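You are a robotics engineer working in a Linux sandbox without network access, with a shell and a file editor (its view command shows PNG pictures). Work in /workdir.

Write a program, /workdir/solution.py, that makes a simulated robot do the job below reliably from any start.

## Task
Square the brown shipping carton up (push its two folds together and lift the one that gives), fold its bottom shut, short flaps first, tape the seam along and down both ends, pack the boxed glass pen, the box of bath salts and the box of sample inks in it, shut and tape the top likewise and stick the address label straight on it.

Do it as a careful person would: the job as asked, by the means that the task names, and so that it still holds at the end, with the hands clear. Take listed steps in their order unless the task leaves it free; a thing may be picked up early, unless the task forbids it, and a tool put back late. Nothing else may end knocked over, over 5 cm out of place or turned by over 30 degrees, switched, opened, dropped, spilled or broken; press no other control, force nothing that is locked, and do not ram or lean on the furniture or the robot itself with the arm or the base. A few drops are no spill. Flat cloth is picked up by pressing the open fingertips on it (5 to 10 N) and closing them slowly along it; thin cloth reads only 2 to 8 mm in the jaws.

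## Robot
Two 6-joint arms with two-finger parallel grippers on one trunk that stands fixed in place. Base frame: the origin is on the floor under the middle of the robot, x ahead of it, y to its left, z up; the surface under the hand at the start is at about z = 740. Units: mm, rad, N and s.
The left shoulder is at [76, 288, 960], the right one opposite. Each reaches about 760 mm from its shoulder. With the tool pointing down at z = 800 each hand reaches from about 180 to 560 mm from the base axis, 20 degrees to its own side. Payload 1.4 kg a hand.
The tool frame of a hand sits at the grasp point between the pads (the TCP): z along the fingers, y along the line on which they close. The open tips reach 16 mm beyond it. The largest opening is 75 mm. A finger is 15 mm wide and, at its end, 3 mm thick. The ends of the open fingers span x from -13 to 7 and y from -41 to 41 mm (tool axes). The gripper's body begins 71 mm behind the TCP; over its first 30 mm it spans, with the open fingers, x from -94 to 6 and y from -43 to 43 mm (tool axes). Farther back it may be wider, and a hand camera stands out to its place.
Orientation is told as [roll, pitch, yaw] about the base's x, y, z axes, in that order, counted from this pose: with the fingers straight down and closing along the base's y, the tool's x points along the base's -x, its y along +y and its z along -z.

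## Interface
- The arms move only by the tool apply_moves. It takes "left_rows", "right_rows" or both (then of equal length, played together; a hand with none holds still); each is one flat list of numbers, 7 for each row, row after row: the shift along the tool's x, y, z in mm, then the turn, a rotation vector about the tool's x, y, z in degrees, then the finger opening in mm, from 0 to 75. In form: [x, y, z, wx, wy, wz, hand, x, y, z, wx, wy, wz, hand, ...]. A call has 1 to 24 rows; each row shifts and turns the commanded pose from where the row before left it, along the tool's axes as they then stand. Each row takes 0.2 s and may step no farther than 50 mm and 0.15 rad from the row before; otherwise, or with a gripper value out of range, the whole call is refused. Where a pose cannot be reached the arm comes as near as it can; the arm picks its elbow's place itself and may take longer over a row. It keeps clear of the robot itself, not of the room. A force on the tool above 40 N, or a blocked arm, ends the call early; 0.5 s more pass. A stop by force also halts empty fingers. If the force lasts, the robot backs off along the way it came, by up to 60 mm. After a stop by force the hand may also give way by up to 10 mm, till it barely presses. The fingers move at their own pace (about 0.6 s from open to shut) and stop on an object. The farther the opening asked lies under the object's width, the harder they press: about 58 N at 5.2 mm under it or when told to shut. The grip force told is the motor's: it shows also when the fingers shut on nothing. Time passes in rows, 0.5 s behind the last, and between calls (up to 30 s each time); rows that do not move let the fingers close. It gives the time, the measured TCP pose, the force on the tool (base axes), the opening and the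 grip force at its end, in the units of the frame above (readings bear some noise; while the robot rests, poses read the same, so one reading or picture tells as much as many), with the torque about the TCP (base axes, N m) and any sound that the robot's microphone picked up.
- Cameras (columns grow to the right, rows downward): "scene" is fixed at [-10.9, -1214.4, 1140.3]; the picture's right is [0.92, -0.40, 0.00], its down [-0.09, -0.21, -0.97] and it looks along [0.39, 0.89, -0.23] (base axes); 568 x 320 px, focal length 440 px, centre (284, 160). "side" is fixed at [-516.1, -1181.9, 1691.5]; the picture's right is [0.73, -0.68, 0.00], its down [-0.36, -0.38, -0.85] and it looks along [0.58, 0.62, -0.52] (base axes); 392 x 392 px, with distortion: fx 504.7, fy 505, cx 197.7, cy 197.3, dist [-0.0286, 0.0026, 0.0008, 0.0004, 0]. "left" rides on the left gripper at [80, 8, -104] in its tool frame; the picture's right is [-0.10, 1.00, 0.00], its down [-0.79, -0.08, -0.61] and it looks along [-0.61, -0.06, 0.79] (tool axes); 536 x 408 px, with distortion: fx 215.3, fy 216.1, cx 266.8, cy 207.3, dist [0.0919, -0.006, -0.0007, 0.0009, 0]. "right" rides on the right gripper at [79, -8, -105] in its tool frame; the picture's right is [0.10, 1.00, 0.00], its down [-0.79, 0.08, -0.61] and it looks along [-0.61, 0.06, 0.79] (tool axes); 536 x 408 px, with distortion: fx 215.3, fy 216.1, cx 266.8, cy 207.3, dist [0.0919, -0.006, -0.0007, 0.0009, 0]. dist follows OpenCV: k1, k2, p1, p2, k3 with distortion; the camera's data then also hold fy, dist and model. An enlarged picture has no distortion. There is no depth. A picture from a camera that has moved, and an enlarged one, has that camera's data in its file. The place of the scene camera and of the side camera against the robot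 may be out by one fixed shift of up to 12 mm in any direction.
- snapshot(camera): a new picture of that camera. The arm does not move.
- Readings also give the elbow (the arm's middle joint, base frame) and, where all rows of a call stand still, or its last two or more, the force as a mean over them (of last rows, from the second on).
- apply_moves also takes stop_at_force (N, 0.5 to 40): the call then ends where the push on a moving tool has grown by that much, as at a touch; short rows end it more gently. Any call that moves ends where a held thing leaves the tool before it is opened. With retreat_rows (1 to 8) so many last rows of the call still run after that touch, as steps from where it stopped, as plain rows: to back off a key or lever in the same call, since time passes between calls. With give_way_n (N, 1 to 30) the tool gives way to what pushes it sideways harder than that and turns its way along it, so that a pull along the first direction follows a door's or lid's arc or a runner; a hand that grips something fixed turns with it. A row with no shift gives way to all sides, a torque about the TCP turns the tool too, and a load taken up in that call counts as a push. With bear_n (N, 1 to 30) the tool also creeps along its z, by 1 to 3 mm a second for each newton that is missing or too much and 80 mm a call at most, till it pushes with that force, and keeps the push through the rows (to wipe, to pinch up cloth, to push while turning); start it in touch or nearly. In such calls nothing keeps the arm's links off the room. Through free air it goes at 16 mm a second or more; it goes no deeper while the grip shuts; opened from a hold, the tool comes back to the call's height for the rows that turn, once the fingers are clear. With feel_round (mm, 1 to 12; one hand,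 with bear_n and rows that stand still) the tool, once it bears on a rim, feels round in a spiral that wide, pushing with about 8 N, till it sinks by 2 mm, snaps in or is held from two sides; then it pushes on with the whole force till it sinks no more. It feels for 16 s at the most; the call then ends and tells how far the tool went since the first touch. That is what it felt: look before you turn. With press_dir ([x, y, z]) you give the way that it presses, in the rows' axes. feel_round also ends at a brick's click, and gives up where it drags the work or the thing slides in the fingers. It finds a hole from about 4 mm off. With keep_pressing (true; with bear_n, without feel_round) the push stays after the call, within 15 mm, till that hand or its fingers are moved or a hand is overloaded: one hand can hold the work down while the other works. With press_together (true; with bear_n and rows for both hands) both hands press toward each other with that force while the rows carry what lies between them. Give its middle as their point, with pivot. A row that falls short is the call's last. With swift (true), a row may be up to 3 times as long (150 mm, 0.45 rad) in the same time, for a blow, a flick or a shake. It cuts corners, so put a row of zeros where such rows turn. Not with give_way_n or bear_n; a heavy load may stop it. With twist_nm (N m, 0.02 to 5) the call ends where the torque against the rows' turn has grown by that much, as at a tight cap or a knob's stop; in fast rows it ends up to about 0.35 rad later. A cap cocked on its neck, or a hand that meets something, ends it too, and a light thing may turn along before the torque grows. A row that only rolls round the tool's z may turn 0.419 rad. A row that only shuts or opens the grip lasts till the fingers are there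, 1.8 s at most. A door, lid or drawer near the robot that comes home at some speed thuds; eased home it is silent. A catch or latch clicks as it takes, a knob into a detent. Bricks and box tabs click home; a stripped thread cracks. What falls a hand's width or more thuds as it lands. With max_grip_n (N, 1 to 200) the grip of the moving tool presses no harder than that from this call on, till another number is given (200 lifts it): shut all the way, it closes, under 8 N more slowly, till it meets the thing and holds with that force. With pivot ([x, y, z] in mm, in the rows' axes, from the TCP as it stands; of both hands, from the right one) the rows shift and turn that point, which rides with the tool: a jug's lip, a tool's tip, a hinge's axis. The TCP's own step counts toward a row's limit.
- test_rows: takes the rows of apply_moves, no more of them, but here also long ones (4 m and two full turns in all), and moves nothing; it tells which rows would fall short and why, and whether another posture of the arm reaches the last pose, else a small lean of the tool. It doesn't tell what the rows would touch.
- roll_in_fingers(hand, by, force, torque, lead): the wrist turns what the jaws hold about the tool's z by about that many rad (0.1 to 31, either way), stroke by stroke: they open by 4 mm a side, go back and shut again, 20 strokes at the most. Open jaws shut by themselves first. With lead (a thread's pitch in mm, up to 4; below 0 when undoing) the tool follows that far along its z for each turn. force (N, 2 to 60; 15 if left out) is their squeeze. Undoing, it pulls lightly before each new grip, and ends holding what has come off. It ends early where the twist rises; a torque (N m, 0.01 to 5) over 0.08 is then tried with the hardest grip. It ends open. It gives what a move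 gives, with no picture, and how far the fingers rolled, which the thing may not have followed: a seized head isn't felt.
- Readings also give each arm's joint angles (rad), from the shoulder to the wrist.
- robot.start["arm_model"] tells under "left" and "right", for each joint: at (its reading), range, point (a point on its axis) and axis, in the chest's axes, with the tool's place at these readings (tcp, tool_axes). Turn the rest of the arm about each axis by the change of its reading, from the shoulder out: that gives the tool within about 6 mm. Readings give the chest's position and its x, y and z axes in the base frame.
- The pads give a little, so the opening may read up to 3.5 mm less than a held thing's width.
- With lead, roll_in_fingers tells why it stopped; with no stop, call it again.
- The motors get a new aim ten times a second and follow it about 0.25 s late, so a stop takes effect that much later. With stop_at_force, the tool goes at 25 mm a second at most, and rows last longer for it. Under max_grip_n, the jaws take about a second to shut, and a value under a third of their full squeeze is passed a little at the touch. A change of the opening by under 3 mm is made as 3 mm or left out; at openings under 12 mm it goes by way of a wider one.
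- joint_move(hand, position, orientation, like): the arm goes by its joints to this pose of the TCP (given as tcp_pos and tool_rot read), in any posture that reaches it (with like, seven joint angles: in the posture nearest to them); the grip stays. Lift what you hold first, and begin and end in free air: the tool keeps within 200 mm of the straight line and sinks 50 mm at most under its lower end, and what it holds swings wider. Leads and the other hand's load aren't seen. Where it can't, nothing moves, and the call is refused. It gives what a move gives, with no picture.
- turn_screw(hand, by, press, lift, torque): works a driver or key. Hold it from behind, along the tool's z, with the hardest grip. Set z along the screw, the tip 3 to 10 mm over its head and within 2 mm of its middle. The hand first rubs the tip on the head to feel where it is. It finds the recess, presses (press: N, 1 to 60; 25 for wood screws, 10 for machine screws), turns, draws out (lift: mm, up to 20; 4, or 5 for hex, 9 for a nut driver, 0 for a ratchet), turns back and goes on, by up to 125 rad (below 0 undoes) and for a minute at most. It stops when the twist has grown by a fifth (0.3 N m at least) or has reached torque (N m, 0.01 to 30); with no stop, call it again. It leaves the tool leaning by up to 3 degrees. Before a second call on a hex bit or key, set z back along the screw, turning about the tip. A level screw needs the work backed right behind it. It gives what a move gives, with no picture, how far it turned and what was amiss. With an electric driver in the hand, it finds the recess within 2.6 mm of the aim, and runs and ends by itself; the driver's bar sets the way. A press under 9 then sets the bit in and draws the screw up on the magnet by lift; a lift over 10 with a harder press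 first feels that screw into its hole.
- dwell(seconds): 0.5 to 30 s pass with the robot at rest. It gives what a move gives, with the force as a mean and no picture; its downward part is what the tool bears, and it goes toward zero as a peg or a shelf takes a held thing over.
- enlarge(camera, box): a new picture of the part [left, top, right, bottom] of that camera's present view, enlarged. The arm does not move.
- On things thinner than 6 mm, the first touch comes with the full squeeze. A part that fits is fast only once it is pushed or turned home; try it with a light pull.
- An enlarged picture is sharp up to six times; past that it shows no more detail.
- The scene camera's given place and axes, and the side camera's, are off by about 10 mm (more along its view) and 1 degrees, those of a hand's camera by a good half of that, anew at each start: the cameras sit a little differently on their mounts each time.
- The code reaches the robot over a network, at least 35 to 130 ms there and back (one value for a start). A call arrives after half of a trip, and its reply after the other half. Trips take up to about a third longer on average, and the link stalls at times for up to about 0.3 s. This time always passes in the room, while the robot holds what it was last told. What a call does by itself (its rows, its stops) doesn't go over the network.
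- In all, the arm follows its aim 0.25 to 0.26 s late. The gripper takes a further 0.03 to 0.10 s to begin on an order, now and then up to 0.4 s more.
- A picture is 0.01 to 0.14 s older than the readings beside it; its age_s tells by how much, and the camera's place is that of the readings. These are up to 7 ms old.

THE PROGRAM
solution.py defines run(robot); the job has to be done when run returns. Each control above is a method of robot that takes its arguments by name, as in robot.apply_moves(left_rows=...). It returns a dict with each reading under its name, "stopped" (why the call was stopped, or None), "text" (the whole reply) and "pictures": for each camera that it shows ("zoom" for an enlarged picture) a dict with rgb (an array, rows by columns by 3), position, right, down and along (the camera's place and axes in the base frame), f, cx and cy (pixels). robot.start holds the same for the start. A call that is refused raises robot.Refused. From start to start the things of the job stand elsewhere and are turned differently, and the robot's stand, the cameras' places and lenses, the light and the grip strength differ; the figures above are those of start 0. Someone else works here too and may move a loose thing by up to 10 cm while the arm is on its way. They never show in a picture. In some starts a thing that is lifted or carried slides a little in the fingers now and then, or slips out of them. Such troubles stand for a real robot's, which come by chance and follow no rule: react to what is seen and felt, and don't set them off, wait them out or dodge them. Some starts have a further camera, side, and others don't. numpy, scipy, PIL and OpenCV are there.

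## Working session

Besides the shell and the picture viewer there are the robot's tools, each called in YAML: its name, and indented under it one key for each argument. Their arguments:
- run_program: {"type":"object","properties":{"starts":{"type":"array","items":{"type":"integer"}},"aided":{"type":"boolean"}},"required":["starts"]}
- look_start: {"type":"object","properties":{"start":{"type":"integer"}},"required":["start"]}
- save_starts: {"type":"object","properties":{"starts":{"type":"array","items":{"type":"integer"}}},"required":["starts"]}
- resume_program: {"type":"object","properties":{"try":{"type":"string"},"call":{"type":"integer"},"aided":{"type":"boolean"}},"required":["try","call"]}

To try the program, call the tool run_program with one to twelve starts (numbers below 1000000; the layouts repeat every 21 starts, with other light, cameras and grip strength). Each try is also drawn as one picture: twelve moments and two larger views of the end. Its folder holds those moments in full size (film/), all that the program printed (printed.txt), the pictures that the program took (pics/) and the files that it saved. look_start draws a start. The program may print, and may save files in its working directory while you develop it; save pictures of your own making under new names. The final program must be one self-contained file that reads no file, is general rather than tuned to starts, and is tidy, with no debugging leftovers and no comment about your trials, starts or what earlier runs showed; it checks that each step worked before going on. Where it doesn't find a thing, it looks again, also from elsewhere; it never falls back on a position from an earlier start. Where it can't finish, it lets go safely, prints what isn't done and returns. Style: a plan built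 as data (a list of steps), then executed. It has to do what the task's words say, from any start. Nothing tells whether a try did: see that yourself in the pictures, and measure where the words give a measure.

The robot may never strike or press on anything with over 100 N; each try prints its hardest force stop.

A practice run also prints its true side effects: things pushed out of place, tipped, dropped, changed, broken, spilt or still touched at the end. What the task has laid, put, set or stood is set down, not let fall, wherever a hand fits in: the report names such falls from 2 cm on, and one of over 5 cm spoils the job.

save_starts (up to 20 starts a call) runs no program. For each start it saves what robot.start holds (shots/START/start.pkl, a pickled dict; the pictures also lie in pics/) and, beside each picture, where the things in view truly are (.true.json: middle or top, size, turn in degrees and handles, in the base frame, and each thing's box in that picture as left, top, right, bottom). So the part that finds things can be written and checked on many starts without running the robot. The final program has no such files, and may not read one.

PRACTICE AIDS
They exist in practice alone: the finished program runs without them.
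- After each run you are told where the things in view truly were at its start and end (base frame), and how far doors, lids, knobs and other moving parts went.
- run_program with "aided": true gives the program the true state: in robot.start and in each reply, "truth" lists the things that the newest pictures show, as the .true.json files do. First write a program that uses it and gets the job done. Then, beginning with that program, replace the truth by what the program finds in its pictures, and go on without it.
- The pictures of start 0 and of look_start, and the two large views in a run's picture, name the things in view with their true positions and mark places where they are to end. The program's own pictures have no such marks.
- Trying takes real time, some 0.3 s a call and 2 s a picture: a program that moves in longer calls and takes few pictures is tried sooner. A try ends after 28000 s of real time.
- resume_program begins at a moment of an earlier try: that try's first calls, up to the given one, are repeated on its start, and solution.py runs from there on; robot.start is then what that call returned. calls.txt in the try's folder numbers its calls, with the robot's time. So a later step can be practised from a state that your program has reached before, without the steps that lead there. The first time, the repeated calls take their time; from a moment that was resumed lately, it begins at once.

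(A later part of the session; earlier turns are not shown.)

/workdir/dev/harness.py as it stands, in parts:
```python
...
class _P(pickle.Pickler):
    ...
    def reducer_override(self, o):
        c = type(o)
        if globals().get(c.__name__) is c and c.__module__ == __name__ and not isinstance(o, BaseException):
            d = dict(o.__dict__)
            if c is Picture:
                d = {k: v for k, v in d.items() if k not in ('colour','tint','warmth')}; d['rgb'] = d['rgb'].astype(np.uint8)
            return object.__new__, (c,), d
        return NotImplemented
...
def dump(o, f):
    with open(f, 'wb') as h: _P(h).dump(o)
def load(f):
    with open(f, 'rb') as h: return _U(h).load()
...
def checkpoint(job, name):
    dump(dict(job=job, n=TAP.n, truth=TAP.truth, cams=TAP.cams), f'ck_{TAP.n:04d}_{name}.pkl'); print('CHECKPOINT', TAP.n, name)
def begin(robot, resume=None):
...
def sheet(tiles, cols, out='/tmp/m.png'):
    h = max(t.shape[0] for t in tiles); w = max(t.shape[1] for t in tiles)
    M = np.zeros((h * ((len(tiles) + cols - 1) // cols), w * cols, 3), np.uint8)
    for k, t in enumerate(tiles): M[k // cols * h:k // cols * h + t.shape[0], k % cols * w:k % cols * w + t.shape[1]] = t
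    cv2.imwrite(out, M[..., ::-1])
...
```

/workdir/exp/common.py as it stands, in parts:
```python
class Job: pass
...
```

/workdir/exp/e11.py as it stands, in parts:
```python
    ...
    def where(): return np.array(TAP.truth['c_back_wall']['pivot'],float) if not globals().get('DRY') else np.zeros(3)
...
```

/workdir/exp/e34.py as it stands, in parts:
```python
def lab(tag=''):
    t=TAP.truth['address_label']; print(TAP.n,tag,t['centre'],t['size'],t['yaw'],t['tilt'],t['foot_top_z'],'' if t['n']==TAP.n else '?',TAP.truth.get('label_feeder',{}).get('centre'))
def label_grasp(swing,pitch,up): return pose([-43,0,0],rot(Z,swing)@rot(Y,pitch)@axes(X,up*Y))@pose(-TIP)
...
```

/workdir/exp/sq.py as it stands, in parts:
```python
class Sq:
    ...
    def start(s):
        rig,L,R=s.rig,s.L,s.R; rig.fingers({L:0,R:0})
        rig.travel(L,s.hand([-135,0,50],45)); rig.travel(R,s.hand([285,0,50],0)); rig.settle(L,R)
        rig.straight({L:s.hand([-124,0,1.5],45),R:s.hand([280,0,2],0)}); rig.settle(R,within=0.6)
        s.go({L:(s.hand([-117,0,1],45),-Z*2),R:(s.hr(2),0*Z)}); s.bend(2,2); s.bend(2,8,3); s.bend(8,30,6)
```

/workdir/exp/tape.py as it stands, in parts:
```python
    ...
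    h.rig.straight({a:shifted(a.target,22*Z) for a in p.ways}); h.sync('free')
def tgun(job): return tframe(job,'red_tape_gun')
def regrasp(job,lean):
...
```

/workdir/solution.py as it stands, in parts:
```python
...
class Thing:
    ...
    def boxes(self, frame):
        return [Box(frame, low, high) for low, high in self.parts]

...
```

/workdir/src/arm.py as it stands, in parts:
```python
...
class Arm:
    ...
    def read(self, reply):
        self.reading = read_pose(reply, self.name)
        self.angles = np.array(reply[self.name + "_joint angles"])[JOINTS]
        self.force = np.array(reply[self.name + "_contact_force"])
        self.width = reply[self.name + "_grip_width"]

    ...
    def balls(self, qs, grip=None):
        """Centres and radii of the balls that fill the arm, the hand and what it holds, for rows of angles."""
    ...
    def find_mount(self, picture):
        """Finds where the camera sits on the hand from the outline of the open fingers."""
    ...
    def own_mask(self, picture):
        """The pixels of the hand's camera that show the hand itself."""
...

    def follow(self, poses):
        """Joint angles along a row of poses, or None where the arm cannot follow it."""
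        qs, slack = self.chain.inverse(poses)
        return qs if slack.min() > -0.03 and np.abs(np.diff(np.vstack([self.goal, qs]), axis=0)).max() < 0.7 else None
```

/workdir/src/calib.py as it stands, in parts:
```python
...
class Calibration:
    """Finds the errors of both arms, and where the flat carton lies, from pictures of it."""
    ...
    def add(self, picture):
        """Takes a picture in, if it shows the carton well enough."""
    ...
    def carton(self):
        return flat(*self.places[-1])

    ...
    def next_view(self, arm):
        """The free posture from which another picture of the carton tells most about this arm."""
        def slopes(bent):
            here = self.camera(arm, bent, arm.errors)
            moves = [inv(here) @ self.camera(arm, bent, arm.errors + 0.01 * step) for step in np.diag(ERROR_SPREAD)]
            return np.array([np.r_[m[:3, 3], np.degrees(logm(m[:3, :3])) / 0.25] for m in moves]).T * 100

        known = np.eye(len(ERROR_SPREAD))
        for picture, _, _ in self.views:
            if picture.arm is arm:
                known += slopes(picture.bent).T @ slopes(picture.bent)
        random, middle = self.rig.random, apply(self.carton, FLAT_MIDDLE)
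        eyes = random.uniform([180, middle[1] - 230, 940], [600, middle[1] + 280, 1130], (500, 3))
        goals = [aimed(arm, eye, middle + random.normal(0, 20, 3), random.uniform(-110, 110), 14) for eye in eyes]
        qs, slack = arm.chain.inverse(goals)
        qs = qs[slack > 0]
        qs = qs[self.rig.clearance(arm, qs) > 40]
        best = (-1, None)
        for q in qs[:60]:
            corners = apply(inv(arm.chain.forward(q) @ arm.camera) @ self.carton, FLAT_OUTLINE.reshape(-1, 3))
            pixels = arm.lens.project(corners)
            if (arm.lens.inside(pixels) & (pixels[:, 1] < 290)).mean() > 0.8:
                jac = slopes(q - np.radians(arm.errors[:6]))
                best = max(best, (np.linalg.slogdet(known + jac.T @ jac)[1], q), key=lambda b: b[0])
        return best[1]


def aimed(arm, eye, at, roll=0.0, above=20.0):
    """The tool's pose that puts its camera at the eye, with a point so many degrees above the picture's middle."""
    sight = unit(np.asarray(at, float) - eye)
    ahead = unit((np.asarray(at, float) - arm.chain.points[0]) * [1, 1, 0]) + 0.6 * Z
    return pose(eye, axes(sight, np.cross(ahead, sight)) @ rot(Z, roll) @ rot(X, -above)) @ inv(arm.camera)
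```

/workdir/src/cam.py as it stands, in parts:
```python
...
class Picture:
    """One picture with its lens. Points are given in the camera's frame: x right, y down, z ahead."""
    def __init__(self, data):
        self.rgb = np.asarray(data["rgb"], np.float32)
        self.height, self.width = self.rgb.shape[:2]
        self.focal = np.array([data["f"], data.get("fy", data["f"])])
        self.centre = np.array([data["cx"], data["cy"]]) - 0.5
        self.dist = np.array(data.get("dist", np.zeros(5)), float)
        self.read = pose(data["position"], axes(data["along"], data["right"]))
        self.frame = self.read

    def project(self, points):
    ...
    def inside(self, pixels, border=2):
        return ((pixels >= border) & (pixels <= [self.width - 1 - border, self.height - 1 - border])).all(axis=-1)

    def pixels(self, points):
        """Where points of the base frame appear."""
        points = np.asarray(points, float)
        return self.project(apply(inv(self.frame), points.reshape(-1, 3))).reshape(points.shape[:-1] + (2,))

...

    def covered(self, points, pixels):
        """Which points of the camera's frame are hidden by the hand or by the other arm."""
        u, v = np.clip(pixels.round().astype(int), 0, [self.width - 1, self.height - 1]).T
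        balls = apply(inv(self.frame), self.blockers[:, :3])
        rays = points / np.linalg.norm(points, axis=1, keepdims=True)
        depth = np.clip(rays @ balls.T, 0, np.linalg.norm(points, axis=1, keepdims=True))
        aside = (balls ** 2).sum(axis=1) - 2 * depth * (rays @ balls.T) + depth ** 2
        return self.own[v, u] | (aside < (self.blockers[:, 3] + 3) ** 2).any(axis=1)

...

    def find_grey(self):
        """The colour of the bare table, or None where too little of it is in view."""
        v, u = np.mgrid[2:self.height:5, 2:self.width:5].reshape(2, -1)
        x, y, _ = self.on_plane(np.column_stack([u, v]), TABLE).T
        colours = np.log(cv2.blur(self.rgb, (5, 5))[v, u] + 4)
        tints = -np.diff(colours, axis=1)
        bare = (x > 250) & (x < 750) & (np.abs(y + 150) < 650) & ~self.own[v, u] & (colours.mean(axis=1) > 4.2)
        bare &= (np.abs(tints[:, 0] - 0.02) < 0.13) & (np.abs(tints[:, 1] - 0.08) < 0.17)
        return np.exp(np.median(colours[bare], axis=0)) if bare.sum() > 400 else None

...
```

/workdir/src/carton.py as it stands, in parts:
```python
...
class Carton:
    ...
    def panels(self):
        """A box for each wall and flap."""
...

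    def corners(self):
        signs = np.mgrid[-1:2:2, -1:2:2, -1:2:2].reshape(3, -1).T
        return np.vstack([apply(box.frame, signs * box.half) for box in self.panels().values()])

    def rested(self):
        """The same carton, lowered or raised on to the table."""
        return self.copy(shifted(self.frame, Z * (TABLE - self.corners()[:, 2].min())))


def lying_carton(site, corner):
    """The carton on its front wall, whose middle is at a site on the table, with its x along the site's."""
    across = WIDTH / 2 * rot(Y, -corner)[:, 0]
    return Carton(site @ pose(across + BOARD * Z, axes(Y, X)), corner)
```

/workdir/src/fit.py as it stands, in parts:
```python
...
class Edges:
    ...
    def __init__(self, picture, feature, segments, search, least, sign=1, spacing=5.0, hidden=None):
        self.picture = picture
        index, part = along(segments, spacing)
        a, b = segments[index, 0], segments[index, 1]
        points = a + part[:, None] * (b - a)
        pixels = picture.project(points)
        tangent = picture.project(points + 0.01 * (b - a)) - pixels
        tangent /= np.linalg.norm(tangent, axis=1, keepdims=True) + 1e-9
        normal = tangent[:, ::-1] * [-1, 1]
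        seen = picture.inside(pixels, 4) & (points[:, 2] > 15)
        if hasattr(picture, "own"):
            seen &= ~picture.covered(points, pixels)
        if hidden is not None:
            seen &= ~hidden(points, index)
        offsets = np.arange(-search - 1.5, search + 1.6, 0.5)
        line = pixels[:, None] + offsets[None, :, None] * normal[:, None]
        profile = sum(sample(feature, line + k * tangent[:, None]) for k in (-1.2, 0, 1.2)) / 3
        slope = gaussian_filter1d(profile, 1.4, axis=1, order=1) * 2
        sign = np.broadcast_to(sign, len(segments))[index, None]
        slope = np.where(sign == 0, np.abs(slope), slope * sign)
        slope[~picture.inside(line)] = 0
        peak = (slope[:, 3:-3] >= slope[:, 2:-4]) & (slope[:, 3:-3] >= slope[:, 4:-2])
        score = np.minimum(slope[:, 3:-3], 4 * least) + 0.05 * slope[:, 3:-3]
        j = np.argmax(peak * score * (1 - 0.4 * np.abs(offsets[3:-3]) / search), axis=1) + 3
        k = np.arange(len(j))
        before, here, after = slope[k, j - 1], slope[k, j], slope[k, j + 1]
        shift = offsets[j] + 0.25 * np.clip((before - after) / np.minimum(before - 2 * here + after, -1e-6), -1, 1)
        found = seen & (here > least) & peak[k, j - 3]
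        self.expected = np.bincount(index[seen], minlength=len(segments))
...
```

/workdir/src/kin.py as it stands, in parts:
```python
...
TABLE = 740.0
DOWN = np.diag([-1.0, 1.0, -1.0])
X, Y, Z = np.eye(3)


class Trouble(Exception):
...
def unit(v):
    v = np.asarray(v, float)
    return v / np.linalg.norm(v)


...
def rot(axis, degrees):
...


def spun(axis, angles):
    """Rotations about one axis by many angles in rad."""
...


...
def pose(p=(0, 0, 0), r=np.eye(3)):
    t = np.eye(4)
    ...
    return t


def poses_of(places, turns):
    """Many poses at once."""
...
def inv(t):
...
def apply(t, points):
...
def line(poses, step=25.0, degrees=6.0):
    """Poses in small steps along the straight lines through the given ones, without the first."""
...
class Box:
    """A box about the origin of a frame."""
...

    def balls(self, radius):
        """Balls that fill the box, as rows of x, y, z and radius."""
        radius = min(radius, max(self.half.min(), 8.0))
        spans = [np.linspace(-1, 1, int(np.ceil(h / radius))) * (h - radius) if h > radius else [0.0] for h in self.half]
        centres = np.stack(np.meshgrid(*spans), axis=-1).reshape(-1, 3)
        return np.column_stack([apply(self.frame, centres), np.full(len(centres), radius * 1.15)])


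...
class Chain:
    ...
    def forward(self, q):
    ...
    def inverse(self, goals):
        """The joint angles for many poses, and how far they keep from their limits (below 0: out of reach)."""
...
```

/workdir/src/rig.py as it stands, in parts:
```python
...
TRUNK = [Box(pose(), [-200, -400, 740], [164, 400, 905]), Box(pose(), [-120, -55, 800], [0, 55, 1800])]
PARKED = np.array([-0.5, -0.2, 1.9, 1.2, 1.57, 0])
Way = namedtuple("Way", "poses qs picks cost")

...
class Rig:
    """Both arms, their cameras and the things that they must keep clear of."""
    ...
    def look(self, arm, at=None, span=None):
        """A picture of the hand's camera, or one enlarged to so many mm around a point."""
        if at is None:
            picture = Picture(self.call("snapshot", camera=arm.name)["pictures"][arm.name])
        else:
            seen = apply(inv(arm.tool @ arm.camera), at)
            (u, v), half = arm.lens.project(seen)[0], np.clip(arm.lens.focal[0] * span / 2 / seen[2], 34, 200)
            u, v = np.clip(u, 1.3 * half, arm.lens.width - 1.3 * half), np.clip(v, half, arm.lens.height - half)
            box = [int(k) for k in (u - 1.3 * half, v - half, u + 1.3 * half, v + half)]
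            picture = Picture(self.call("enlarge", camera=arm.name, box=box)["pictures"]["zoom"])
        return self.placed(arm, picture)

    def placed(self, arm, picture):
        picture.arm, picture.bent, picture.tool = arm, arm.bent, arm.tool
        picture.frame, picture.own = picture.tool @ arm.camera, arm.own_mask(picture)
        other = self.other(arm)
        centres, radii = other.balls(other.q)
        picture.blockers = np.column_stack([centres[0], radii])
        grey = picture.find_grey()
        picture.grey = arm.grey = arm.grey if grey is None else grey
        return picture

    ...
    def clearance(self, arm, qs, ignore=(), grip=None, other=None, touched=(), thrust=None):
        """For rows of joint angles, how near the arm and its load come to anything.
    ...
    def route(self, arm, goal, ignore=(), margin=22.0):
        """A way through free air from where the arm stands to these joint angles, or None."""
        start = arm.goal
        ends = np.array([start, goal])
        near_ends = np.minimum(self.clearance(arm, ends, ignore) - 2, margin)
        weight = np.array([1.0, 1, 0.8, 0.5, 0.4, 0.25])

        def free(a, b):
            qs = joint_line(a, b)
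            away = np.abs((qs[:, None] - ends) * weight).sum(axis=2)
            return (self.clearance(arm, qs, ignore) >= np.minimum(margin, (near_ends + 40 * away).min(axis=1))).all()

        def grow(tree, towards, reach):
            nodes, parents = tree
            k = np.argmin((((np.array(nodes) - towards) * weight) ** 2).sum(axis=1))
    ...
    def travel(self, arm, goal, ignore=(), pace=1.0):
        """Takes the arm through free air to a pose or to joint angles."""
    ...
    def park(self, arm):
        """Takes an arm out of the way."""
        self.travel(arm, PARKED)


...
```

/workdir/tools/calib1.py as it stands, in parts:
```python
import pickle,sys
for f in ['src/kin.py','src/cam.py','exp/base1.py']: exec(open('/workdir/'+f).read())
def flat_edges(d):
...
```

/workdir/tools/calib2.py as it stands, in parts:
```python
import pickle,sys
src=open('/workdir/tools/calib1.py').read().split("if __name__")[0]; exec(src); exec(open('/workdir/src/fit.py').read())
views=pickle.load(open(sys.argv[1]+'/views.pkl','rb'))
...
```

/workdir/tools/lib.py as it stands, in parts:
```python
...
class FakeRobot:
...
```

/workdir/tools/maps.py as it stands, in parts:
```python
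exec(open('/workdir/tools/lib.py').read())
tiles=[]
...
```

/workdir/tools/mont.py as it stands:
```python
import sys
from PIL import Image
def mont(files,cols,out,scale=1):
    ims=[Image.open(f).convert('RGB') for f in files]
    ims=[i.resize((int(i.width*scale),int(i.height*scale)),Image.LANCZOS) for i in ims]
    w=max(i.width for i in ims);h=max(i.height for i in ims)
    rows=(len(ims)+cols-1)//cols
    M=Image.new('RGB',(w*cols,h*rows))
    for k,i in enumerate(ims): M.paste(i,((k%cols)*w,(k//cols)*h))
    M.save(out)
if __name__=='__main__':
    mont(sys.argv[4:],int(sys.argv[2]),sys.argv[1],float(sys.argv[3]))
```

View /workdir/pics/m.png

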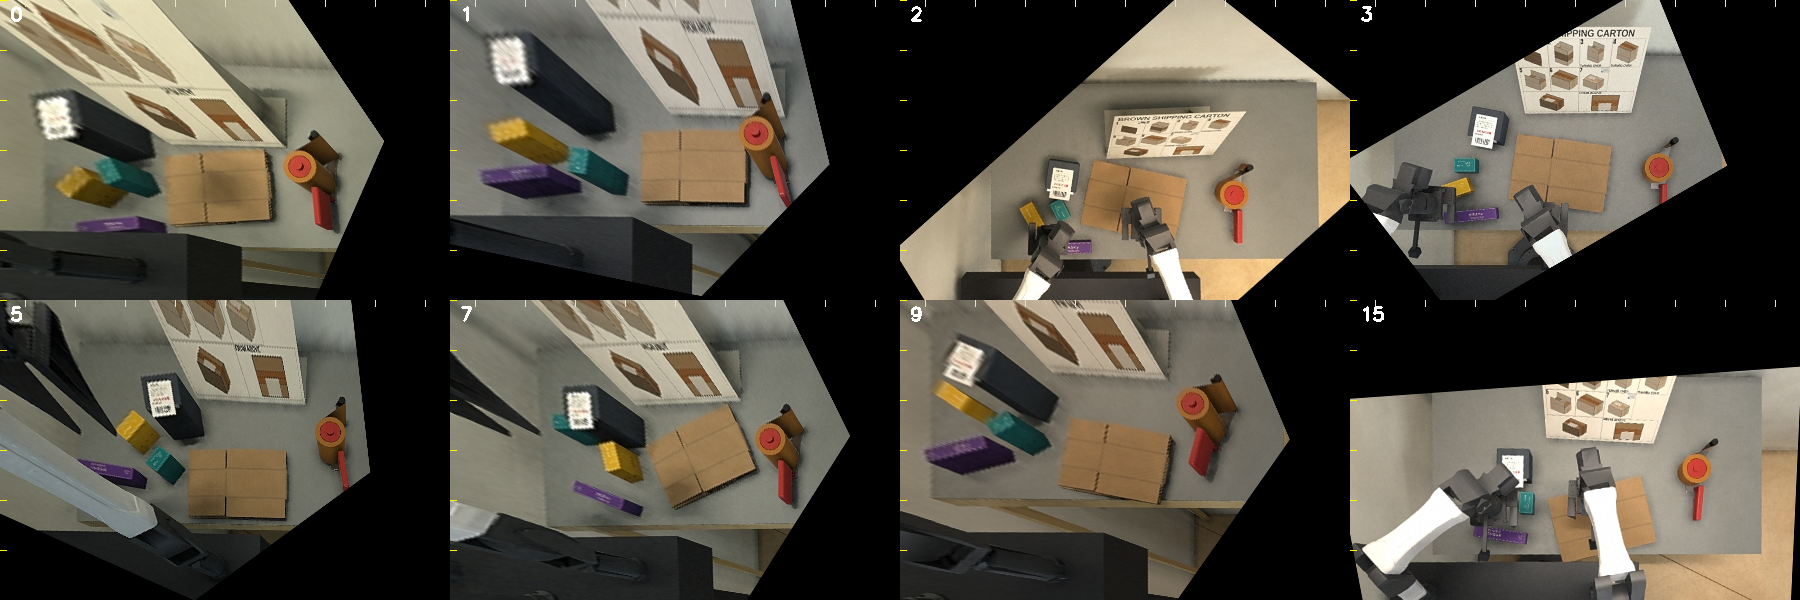

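```bash
cd /workdir && cat > /tmp/geo2.py <<'P'
exec(open('/workdir/tools/lib.py').read())
d=load(glob.glob('/workdir/runs/055*/ck_0783*')[0])
for k in ('leaflet','label_feeder','red_tape_gun'): print(d['truth'].get(k))
rig=d['job'].rig; print({k:[(b.frame[:3,3],b.half) for b in v][:1] for k,v in rig.obstacles.items()}); print(d['job'].G.round(3))
for a in rig.arms: print(a.chain.forward(PARKED)[:3,2:], a.balls(PARKED)[0][0].max(0), a.balls(PARKED)[0][0].min(0))
tiles=[]
for n,c in ((2,'scene'),(15,'scene'),(9,'left'),(7,'left'),(3,'left'),(0,'side'),(9,'side'),(7,'side')):
    r=FakeRobot(n)
    xs,ys=np.meshgrid(np.arange(1600,-400,-7.),np.arange(1500,-1600,-7.),indexing='ij'); P=np.stack([xs,ys,np.full_like(xs,0)],-1)
    p=Picture(r.start['pictures'][c]); px=p.pixels(P).astype(np.float32); im=cv2.remap(p.rgb.astype(np.uint8),px[...,0],px[...,1],cv2.INTER_LINEAR)
    for y in range(-1500,1501,250): cv2.line(im,(int((1500-y)/7),0),(int((1500-y)/7),12 if y==0 else 6),(255,255,0),1)
    for x in range(0,1601,250): cv2.line(im,(0,int((1600-x)/7)),(12 if x==0 else 6,int((1600-x)/7)),(255,255,0),1)
    cv2.putText(im,f'{n} {c}',(10,30),0,.6,(255,255,255),2); tiles.append(im)
sheet(tiles,4,'/workdir/pics/m.png')
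P
python3 /tmp/geo2.py
```

```text
{'name': 'leaflet', 'centre': [809.0, -280.0, 873.0], 'size': [420.0, 193.0, 265.0], 'yaw': -90.0, 'tilt': 0, 'foot_top_z': [740.0, 1005.0], 'n': 783}
{'name': 'label feeder', 'centre': [607.0, 67.0, 777.0], 'size': [120.0, 118.0, 75.0], 'yaw': -85.0, 'tilt': 0, 'foot_top_z': [740.0, 815.0], 'n': 783}
{'name': 'red tape gun', 'centre': [447.0, -542.0, 769.0], 'size': [307.0, 125.0, 58.0], 'yaw': 41.0, 'tilt': 0, 'foot_top_z': [740.0, 798.0], 'handles': [[388.0, -617.0, 769.0]], 'n': 783}
{'board': [(array([ 848.7, -200. ,  856.1]), array([100., 300., 160.]))], 'label_feeder': [(array([604.1,  78.4, 777. ]), array([60., 60., 37.]))], 'carton': [(array([535.8, -78.2, 797.3]), array([115. ,   1.8,  55.5]))], 'tape gun': [(array([ 404.1, -604.9,  769. ]), array([69., 12., 16.]))]}
[[ 1.  -0.   0.  -0.7]
 [ 0.   1.   0.   1.5]
 [ 0.   0.   1.   0. ]
 [ 0.   0.   0.   1. ]]
[[   0.2  265. ]
 [   0.1  410.8]
 [  -1.  1006.1]] [ 341.4  479.5 1278.8] [ 29.3 283.1 960.7]
[[   0.2  262.3]
 [  -0.1 -410.9]
 [  -1.  1004.9]] [ 324.  -282.4 1278. ] [  24.4 -461.   959.8]
```

View /workdir/pics/m.png

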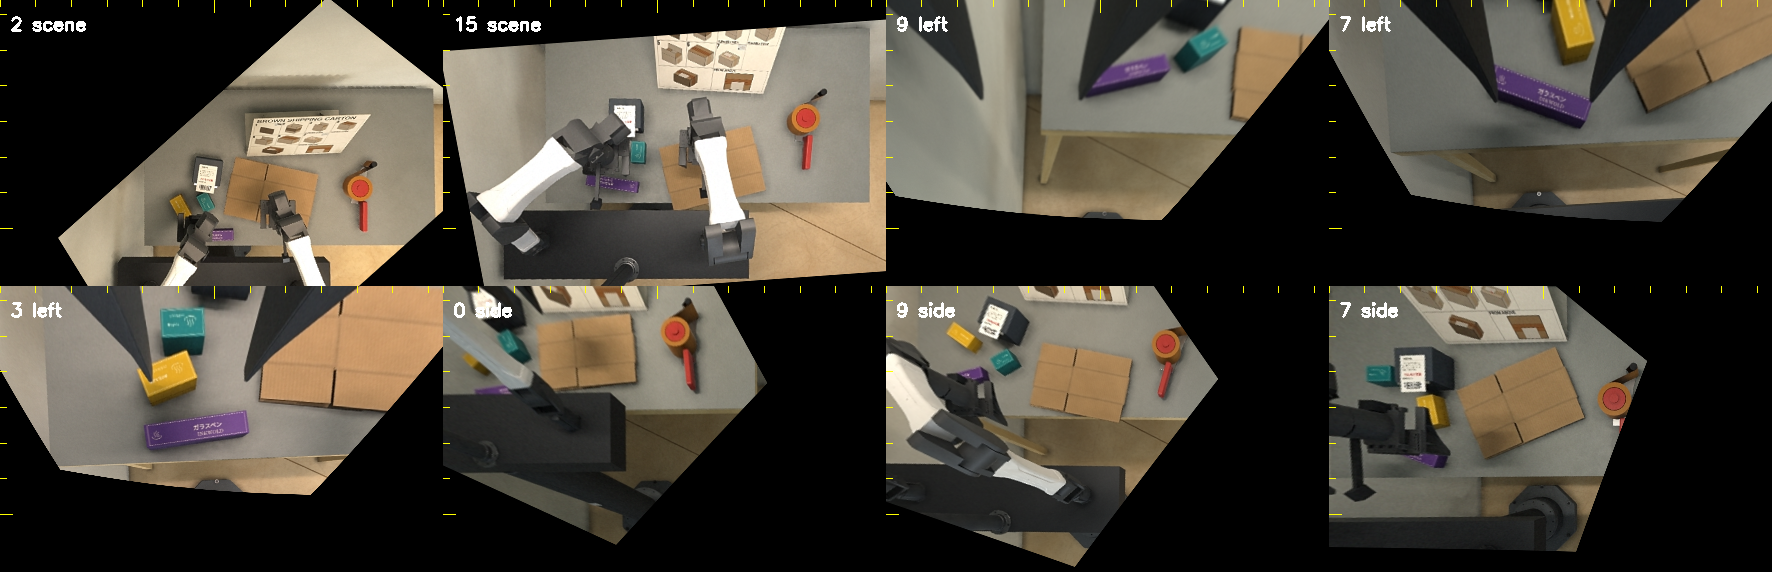

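```bash
cd /workdir
cut -c1-110 runs/055_start4/trace.txt | head -24; python3 - <<'P'
import re
for r in ('052','053','055'):
    import glob
    L=[l.split() for l in open(glob.glob(f'/workdir/runs/{r}_*/trace.txt')[0])]
    t=[float(l[1][:-1]) for l in L if l[1]!='0s']; print(r,len(L),'sim',t[-1]-t[0],'real in calls',sum(float(l[2]) for l in L))
P
head -3 runs/055_start4/calls.txt | cut -c1-200; tail -3 runs/055_start4/calls.txt | cut -c1-200
```

```text
734 1401s +2.5 travel | r [ 286 -233  989] e[ 3.1 -3.3  0. ] 0.9d L0.0 F[ 2 -1  2] w56 
735 1402s +1.8 lay>go_to>fingers | l [489  68 907] e[2.3 1.5 2. ] 0.8d L0.4 F[ 3  0 -2] w0 
736 1405s +3.4 lay>go_to>travel | l [ 455 -126  957] e[1.4 1.7 0.8] 0.2d L0.0 F[-6  4 -2] w0 
737 1406s +1.0 lay>go_to>settle | l [ 455 -129  956] e[ 1.3 -0.7 -0.1] 0.1d L0.2 F[ 2 -1  1] w0 
738 1406s +1.0 lay>go_to>settle | l [ 453 -129  955] e[-1.  -0.4 -1.5] 0.4d L0.3 F[ 5 -3  1] w0 
739 1407s +1.1 lay>go_to>settle | l [ 455 -128  954] e[ 0.7  0.1 -1.9] 0.4d L0.4 F[ 6 -5  0] w0 
740 1409s +1.7 lay>straight | l [ 448 -125  928] e[-1.6 -1.4  2.9] 0.3d L0.4 F[0 0 3] w0 
741 1410s +1.0 lay>settle | l [ 447 -124  925] e[-2.4 -1.1  0.1] 0.6d L0.4 F[-4  1  1] w0 
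742 1411s +1.0 lay>settle | l [ 450 -122  924] e[ 0.5  0.8 -1.5] 0.4d L0.4 F[-5  2  0] w0 
743 1411s +1.0 lay>settle | l [ 451 -123  925] e[ 0.9  0.3 -0.4] 0.3d L0.2 F[0 1 0] w0 
745 1415s +6.1 lay>straight | l [ 433 -104  869] e[ 2.1 -2.3  3.9] 0.8d L0.2 F[-2  0  3] w0 
747 1417s +4.2 lay>go_to>fingers | r [ 286 -233  989] e[ 2.6 -3.3 -0.3] 0.8d L0.0 F[2 0 1] w0 
748 1419s +4.5 lay>go_to>travel | r [ 486 -169  880] e[-1.8 -2.1 -1.2] 0.3d L0.0 F[-7 -2 -1] w0 
749 1420s +1.9 lay>go_to>settle | r [ 489 -168  880] e[ 1.8 -1.2 -0.8] 0.2d L0.8 F[-5 -3 -2] w0 
750 1421s +1.8 lay>go_to>settle | r [ 489 -167  879] e[ 1.5  0.1 -2.3] 0.2d L0.5 F[6 2 0] w0 
751 1422s +1.9 lay>go_to>settle | r [ 486 -167  880] e[-1.4  0.4 -0.8] 0.3d L0.6 F[ 4  0 -2] w0 
752 1423s +4.2 lay>straight | r [ 485 -167  855] e[-2.  -0.4 -0.9] 0.6d L0.6 F[-1 -1  5] w0 
753 1425s +6.1 lay>straight | r [ 475 -153  856] e[ 12.7 -15.1   0.2] 4.1d L0.6 F[ 7 -1  3] w0 
755 1427s +3.3 lay>fingers | l [ 433 -102  867] e[ 1.5 -1.   1.7] 0.6d L0.2 F[ 0 -1  1] w9 
757 1430s +4.6 lay>straight | l [420 -71 886] e[ 1.9 -0.4 -0.1] 0.3d L0.2 F[ 3 -3 -2] w9 
759 1432s +2.3 lay>straight | r [ 462 -141  880] e[ 0.  -3.8 -0.4] 1.1d L0.6 F[ 0 -1 -2] w0 
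760 1434s +1.2 lay><lambda>>travel | r [ 285 -231  988] e[ 1.3 -1.7 -0.8] 0.6d L0.0 F[4 1 3] w0 
762 1436s +0.9 rub>go_to>fingers | l [420 -70 886] e[ 1.4 -0.1 -0.9] 0.2d L0.2 F[ 2 -2 -2] w0 
763 1440s +2.0 rub>go_to>travel | l [ 493 -173  883] e[0.4 0.6 3.1] 0.4d L0.0 F[-9 11 -1] w0 
052 110 sim 166.0 real in calls 199.6
053 121 sim 213.0 real in calls 327.3
055 40 sim 74.0 real in calls 90.5
1 3.1 s apply_moves
2 6.8 s apply_moves
3 6.9 s snapshot
781 1471.7 s enlarge
782 1474.6 s apply_moves
783 1474.8 s enlarge
```

```bash
cd /workdir && ls runs/05[0-4]*/v*.png | tr '\n' ' ' | sed 's/runs\///g; s/_start4//g'; python3 tools/mont.py pics/m.png 4 0.8 runs/053_start4/v*gun*.png runs/053_start4/v*label*.png runs/053_start4/v*end*.png runs/052_start4/v*packed*.png runs/051_start4/v*held*.png
```

```text
050/v0400_hover.png 050/v0419_hover.png 050/v0434_held.png 050/v0444_packed.png 050/v0451_hover.png 050/v0481_hover.png 050/v0498_held.png 050/v0511_packed.png 050/v0515_hover.png 050/v0540_hover.png 051/v0400_hover.png 051/v0423_hover.png 051/v0435_held.png 051/v0448_packed.png 051/v0453_hover.png 051/v0477_hover.png 051/v0488_held.png 051/v0495_low.png 051/v0496_low.png 051/v0497_low.png 051/v0501_packed.png 051/v0506_hover.png 051/v0534_hover.png 051/v0551_held.png 051/v0561_packed.png 052/v0496_packed.png 052/v0500_hover.png 052/v0520_hover.png 052/v0538_packed.png 053/v0653_gun.png 053/v0665_gun.png 053/v0714_tape.png 053/v0716_end.png 053/v0718_label.png 053/v0720_label.png 054/v0714_board.png 054/v0722_g.png 054/v0725_g.png 054/v0727_g.png 054/v0729_g.png 054/v0731_g.png 054/v0733_g.png 
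```

View /workdir/pics/m.png

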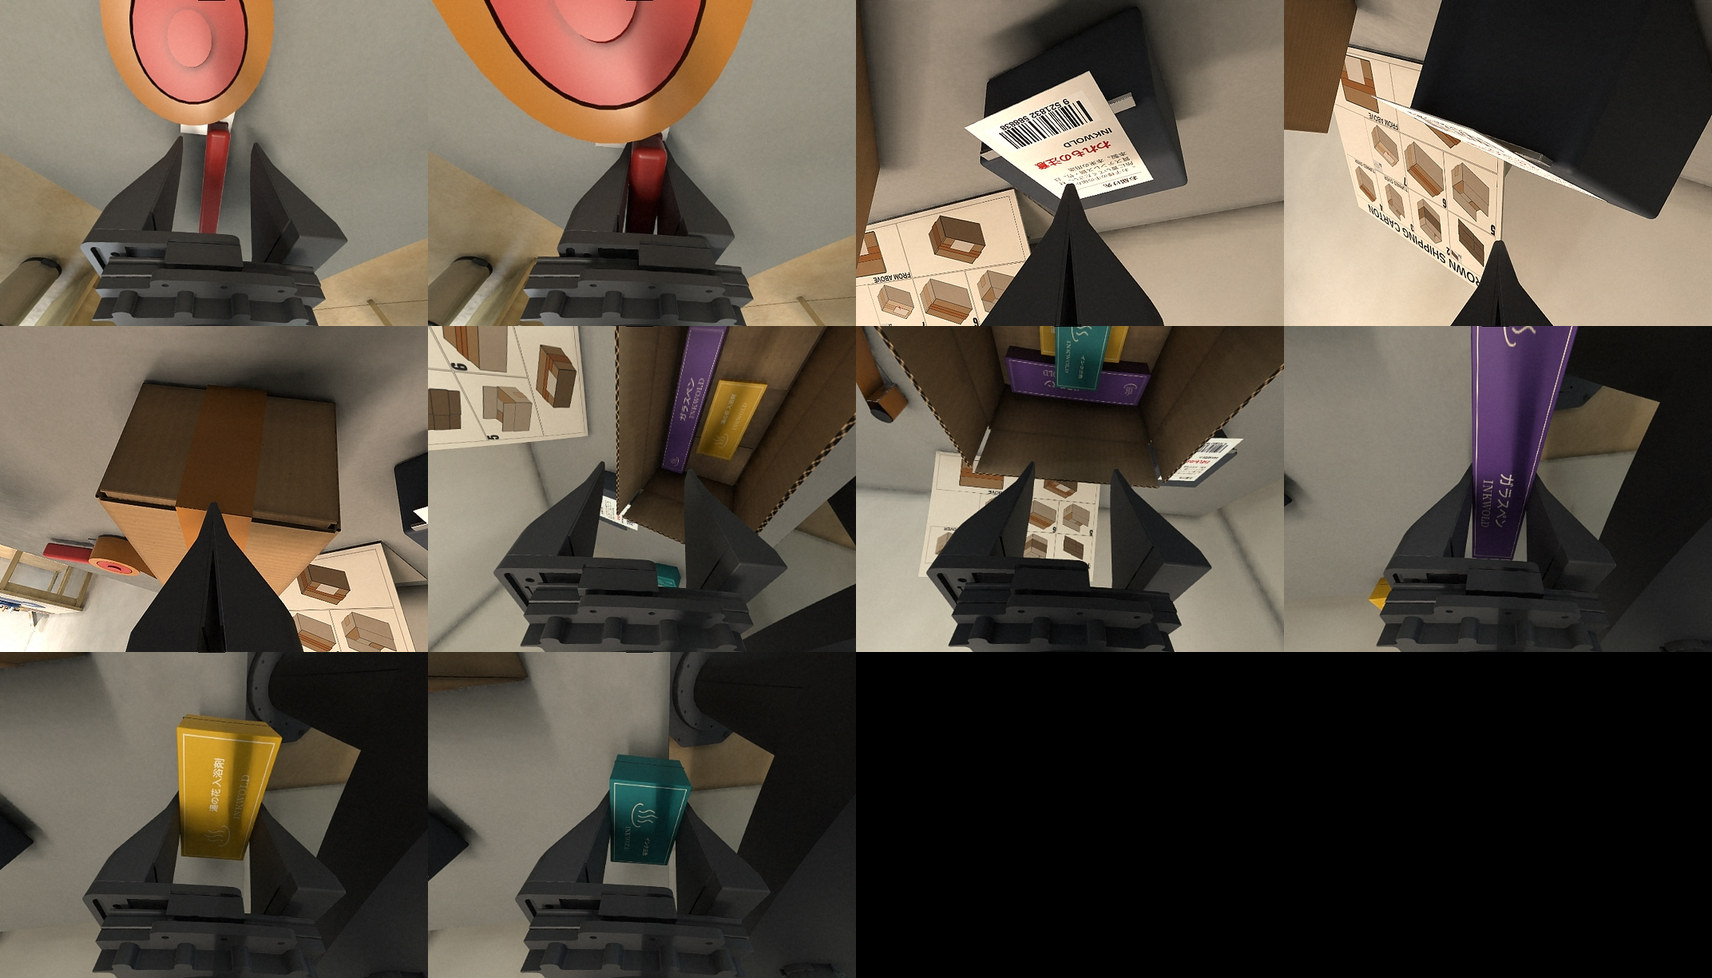

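```bash
cd /workdir && cp -r src src_old_055 && python3 - <<'P'
import re
def sub(f,a,b,n=1):
    s=open(f).read(); assert a in s,(f,a); open(f,'w').write(s.replace(a,b,n))
sub('src/kin.py','''    return v / np.linalg.norm(v)
''','''    return v / np.linalg.norm(v, axis=-1, keepdims=True)
''')
sub('src/kin.py','''X, Y, Z = np.eye(3)
''','''X, Y, Z = np.eye(3)
SIGNS = np.mgrid[-1:2:2, -1:2:2, -1:2:2].reshape(3, -1).T
''')
sub('src/kin.py','''    def balls(self, radius):
        """Balls that fill the box''','''    def corners(self):
        return apply(self.frame, SIGNS * self.half)

    def entry(self, eye, rays):
        """After how many of their lengths rays from an eye enter the box; infinity where they miss it."""
        start, ways = (eye - self.frame[:3, 3]) @ self.frame[:3, :3], rays @ self.frame[:3, :3] + 1e-9
        a, b = (-self.half - start) / ways, (self.half - start) / ways
        near, far = np.minimum(a, b).max(axis=-1), np.maximum(a, b).min(axis=-1)
        return np.where((near < far) & (far > 0), near, np.inf)

    def balls(self, radius):
        """Balls that fill the box''')
sub('src/carton.py','''        signs = np.mgrid[-1:2:2, -1:2:2, -1:2:2].reshape(3, -1).T
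        return np.vstack([apply(box.frame, signs * box.half) for box in self.panels().values()])
''','''        return np.vstack([box.corners() for box in self.boxes()])
''')
sub('src/carton.py','''    def corners(self):''','''    def boxes(self):
        return list(self.panels().values())

    def corners(self):''')
for f in ('handling','taping','label'):
    s=open(f'src/{f}.py').read(); s=re.sub(r'list\(([\w.]+)\.panels\(\)\.values\(\)\)',r'\1.boxes()',s); s=s.replace('.panels().values()','.boxes()'); open(f'src/{f}.py','w').write(s)
# one mask for the hand itself and the other arm
s=open('src/cam.py').read()
a=s.index('    def covered('); b=s.index('    def find_grey')
s=s[:a]+'''    def cover(self, own, balls):
        """Notes which pixels are hidden: by the camera's own hand, or by these balls."""
        v, u = np.mgrid[2:self.height + 2:4, 2:self.width + 2:4]
        rays, centres = unit(self.rays(np.column_stack([u.ravel(), v.ravel()]))), apply(inv(self.frame), balls[:, :3])
        behind = ((centres ** 2).sum(axis=1) - np.maximum(rays @ centres.T, 0) ** 2 < (balls[:, 3] + 5) ** 2).any(axis=1)
        self.hidden = own | np.kron(behind.reshape(u.shape), np.ones((4, 4), bool))[:self.height, :self.width]

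    def clear(self, pixels):
        """Which pixels lie in the picture and are not hidden."""
        u, v = np.moveaxis(np.clip(pixels.round().astype(int), 0, [self.width - 1, self.height - 1]), -1, 0)
        return self.inside(pixels) & ~self.hidden[v, u]

    def shows(self, points):
        """Which points of the base frame are in view."""
        return self.clear(self.pixels(points)) & ((points - self.frame[:3, 3]) @ self.frame[:3, 2] > 15)

'''+s[b:]
s=s.replace('''        self.frame = self.read
''','''        self.frame, self.hidden = self.read, np.zeros(self.rgb.shape[:2], bool)
''').replace('~self.own[v, u]','~self.hidden[v, u]')
open('src/cam.py','w').write(s)
sub('src/fit.py','''        seen = picture.inside(pixels, 4) & (points[:, 2] > 15)
        if hasattr(picture, "own"):
            seen &= ~picture.covered(points, pixels)
''','''        seen = picture.inside(pixels, 4) & (points[:, 2] > 15) & picture.clear(pixels)
''')
sub('src/fit.py','''slope[~picture.inside(line)] = 0''','''slope[~picture.clear(line)] = 0''')
sub('src/rig.py','''        picture.frame, picture.own = picture.tool @ arm.camera, arm.own_mask(picture)
        other = self.other(arm)
        centres, radii = other.balls(other.q)
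        picture.blockers = np.column_stack([centres[0], radii])
''','''        picture.frame, other = picture.tool @ arm.camera, self.other(arm)
        centres, radii = other.balls(other.q)
        picture.cover(arm.own_mask(picture), np.column_stack([centres[0], radii]))
''')
sub('src/rig.py','''PARKED = np.array([-0.5, -0.2, 1.9, 1.2, 1.57, 0])''','''PARKED = {"left": np.array([0.12, -0.3, 1.95, 1.15, 1.57, 0]), "right": np.array([-0.4, -0.2, 1.9, 1.2, 1.57, 0])}''')
sub('src/rig.py','''        self.travel(arm, PARKED)''','''        if np.abs(arm.goal - PARKED[arm.name]).max() > 0.1:
            self.travel(arm, PARKED[arm.name])''')
s=open('src/calib.py').read()
s=s[:s.index('def aimed(')].rstrip()+'\n'
s=s.replace('''        goals = [aimed(arm, eye, middle + random.normal(0, 20, 3), random.uniform(-110, 110), 14) for eye in eyes]
        qs, slack = arm.chain.inverse(goals)
''','''        qs, slack = arm.chain.inverse(arm.aimed(eyes, middle + random.normal(0, 20, eyes.shape), random.uniform(-110, 110, len(eyes)), 14))
''').replace('qs = qs[self.rig.clearance(arm, qs) > 40]','qs = qs[self.rig.clearance(arm, qs) > 25]')
open('src/calib.py','w').write(s)
sub('src/arm.py','''    def follow(self, poses):''','''    def aimed(self, eyes, at, rolls, above):
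        """The tool's poses that put its camera at these eyes, with a point so many degrees above the picture's middle."""
        sights = unit(at - eyes)
        rights = unit(np.cross(unit((at - self.chain.points[0]) * [1, 1, 0]) + 0.6 * Z, sights))
        turns = np.stack([rights, np.cross(sights, rights), sights], axis=-1) @ spun(Z, np.radians(rolls)) @ spun(X, -np.radians(above))
        return poses_of(eyes, turns) @ inv(self.camera)

    def follow(self, poses):''')
sub('src/rig.py','''    def placed(self, arm, picture):''','''    def watch(self, arm, points, distances, elevations=(35, 80), bearings=(-180, 180)):
        """A picture of these points, from a free posture that shows them well.

        Distances, elevations and bearings are the ranges in which the camera may be, from the points' middle."""
        middle, other = np.mean(points, axis=0), self.other(arm)
        far, up, about, roll, above = self.random.uniform(*np.transpose([distances, elevations, bearings, (-180, 180), (5, 28)]), (3000, 5)).T
        eyes = middle + far[:, None] * (spun(Z, np.radians(about)) @ spun(Y, -np.radians(up)))[..., 0]
        tools = arm.aimed(eyes, middle, roll, above)
        qs, slack = arm.chain.inverse(tools)
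        qs, cameras = qs[slack > 0.05], tools[slack > 0.05] @ arm.camera
        seen = (points - cameras[:, None, :3, 3]) @ cameras[:, :3, :3]
        lens = arm.lens
        lens.hidden = arm.own_mask(lens)
        shown = lens.clear(lens.project(seen.reshape(-1, 3))).reshape(seen.shape[:2]) & (seen[..., 2] > 15)
        centres, radii = other.balls(other.goal)
        balls = (centres - cameras[:, None, :3, 3]) @ cameras[:, :3, :3]
        shown &= ((balls ** 2).sum(axis=2)[:, None] - np.maximum(unit(seen) @ balls.swapaxes(1, 2), 0) ** 2 > radii ** 2).all(axis=2)
        costs = np.linalg.norm((qs - arm.goal) * JOINT_WEIGHTS, axis=1) - 10 * shown.mean(axis=1) + far[slack > 0.05] / 300
        qs = qs[np.argsort(costs)[:150]]
        for q in qs[self.clearance(arm, qs) > 25][:3] if len(qs) else ():
            try:
                self.travel(arm, q)
                return self.look(arm)
            except Trouble:
                continue
        return self.look(arm)

    def placed(self, arm, picture):''')
sub('src/rig.py','''        weight = np.array([1.0, 1, 0.8, 0.5, 0.4, 0.25])
''','''        weight = JOINT_WEIGHTS
''')
sub('src/rig.py','''Way = namedtuple(''','''JOINT_WEIGHTS = np.array([1.0, 1, 0.8, 0.5, 0.4, 0.25])
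Way = namedtuple(''')
P
cat >> dev/harness.py <<'E'
_look0=Rig.look
def _look_saved(self,arm,*a,**k):
    p=_look0(self,arm,*a,**k)
    if 'TAP' in globals() and not globals().get('DRY'):
        fr=[f.name for f in traceback.extract_stack()[:-1] if f.filename.endswith('solution.py') and f.name not in('run','watch','<listcomp>')]
        p.n=TAP.n; p.tag='>'.join(fr[-3:]); p.truth={k:v for k,v in TAP.truth.items() if v['n']==TAP.n}; os.makedirs('looks',exist_ok=True); dump(p,f'looks/{TAP.n:04d}.pkl')
    return p
Rig.look=_look_saved
E
sed -i "s/if k not in ('colour','tint','warmth')}/if k not in ('colour','tint','warmth','likes','brightness')}/" dev/harness.py
cat > exp/e36.py <<'E'
def patch(x0,x1,y0,y1): return np.array([[x,y,TABLE+20] for x in np.linspace(x0,x1,4) for y in np.linspace(y0,y1,4)])
def run(robot):
    begin(robot); job=Job(); rig=job.rig=Rig(TAP); L,R=rig.arms
    rig.obstacles['unseen']=[Box(pose(),[0,-1100,0],[1200,500,TABLE+80]),Box(pose([550,0,TABLE],rot(Y,22)),[0,-650,0],[300,20,310]),Box(pose(),[-300,420,0],[1200,600,2000])]
    cal=job.cal=Calibration(rig); job.pics=[]
    for a in rig.arms[::-1]:
        p=Picture(rig.robot.start['pictures'][a.name]); print('mount',a.find_mount(p)); cal.add(rig.placed(a,p))
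    for a in rig.arms[::-1]:
        rig.park(rig.other(a))
        for k in range(7):
            rig.travel(a,cal.next_view(a)); p=rig.look(a); ok=cal.add(p); job.pics.append(p); print(a.name,ok,round(cal.misfit,2),cal.places)
        print(a.errors)
    for a,area in ((L,(250,550,-50,420)),(L,(450,780,-120,380)),(R,(250,600,-780,-420)),(R,(450,800,-780,-250))):
        job.pics.append(rig.watch(a,patch(*area),(280,480),(45,90)))
    checkpoint(job,'survey')
E
./build.sh exp/common.py exp/e36.py && python3 - <<'P'
exec(open('/workdir/tools/lib.py').read())
rig=Rig(FakeRobot(0))
for a in rig.arms:
    c,r=a.balls(PARKED[a.name]); print(a.chain.forward(PARKED[a.name])[:3,2:].T,(c[0]+r[:,None]).max(0),(c[0]-r[:,None]).min(0),rig.clearance(a,PARKED[a.name],('arm',)),a.chain.low,a.chain.high)
P
```

```text
[[   0.3   -0.    -0.9]
 [ 288.5  272.3 1011.6]] [ 368.5  349.  1310.2] [-39.5 204.5 918.1] [56.4] [-2.5 -1.4  0.5 -1.5  0.1 -2. ] [2.9 2.  3.  1.5 3.1 2. ]
[[   0.2   -0.1   -1. ]
 [ 274.8 -390.6 1002.9]] [ 369.3 -245.3 1316.8] [ -11.8 -473.5  918.1] [57.4] [-2.5 -1.4  0.5 -1.5  0.1 -2. ] [2.9 2.  3.  1.5 3.1 2. ]
```

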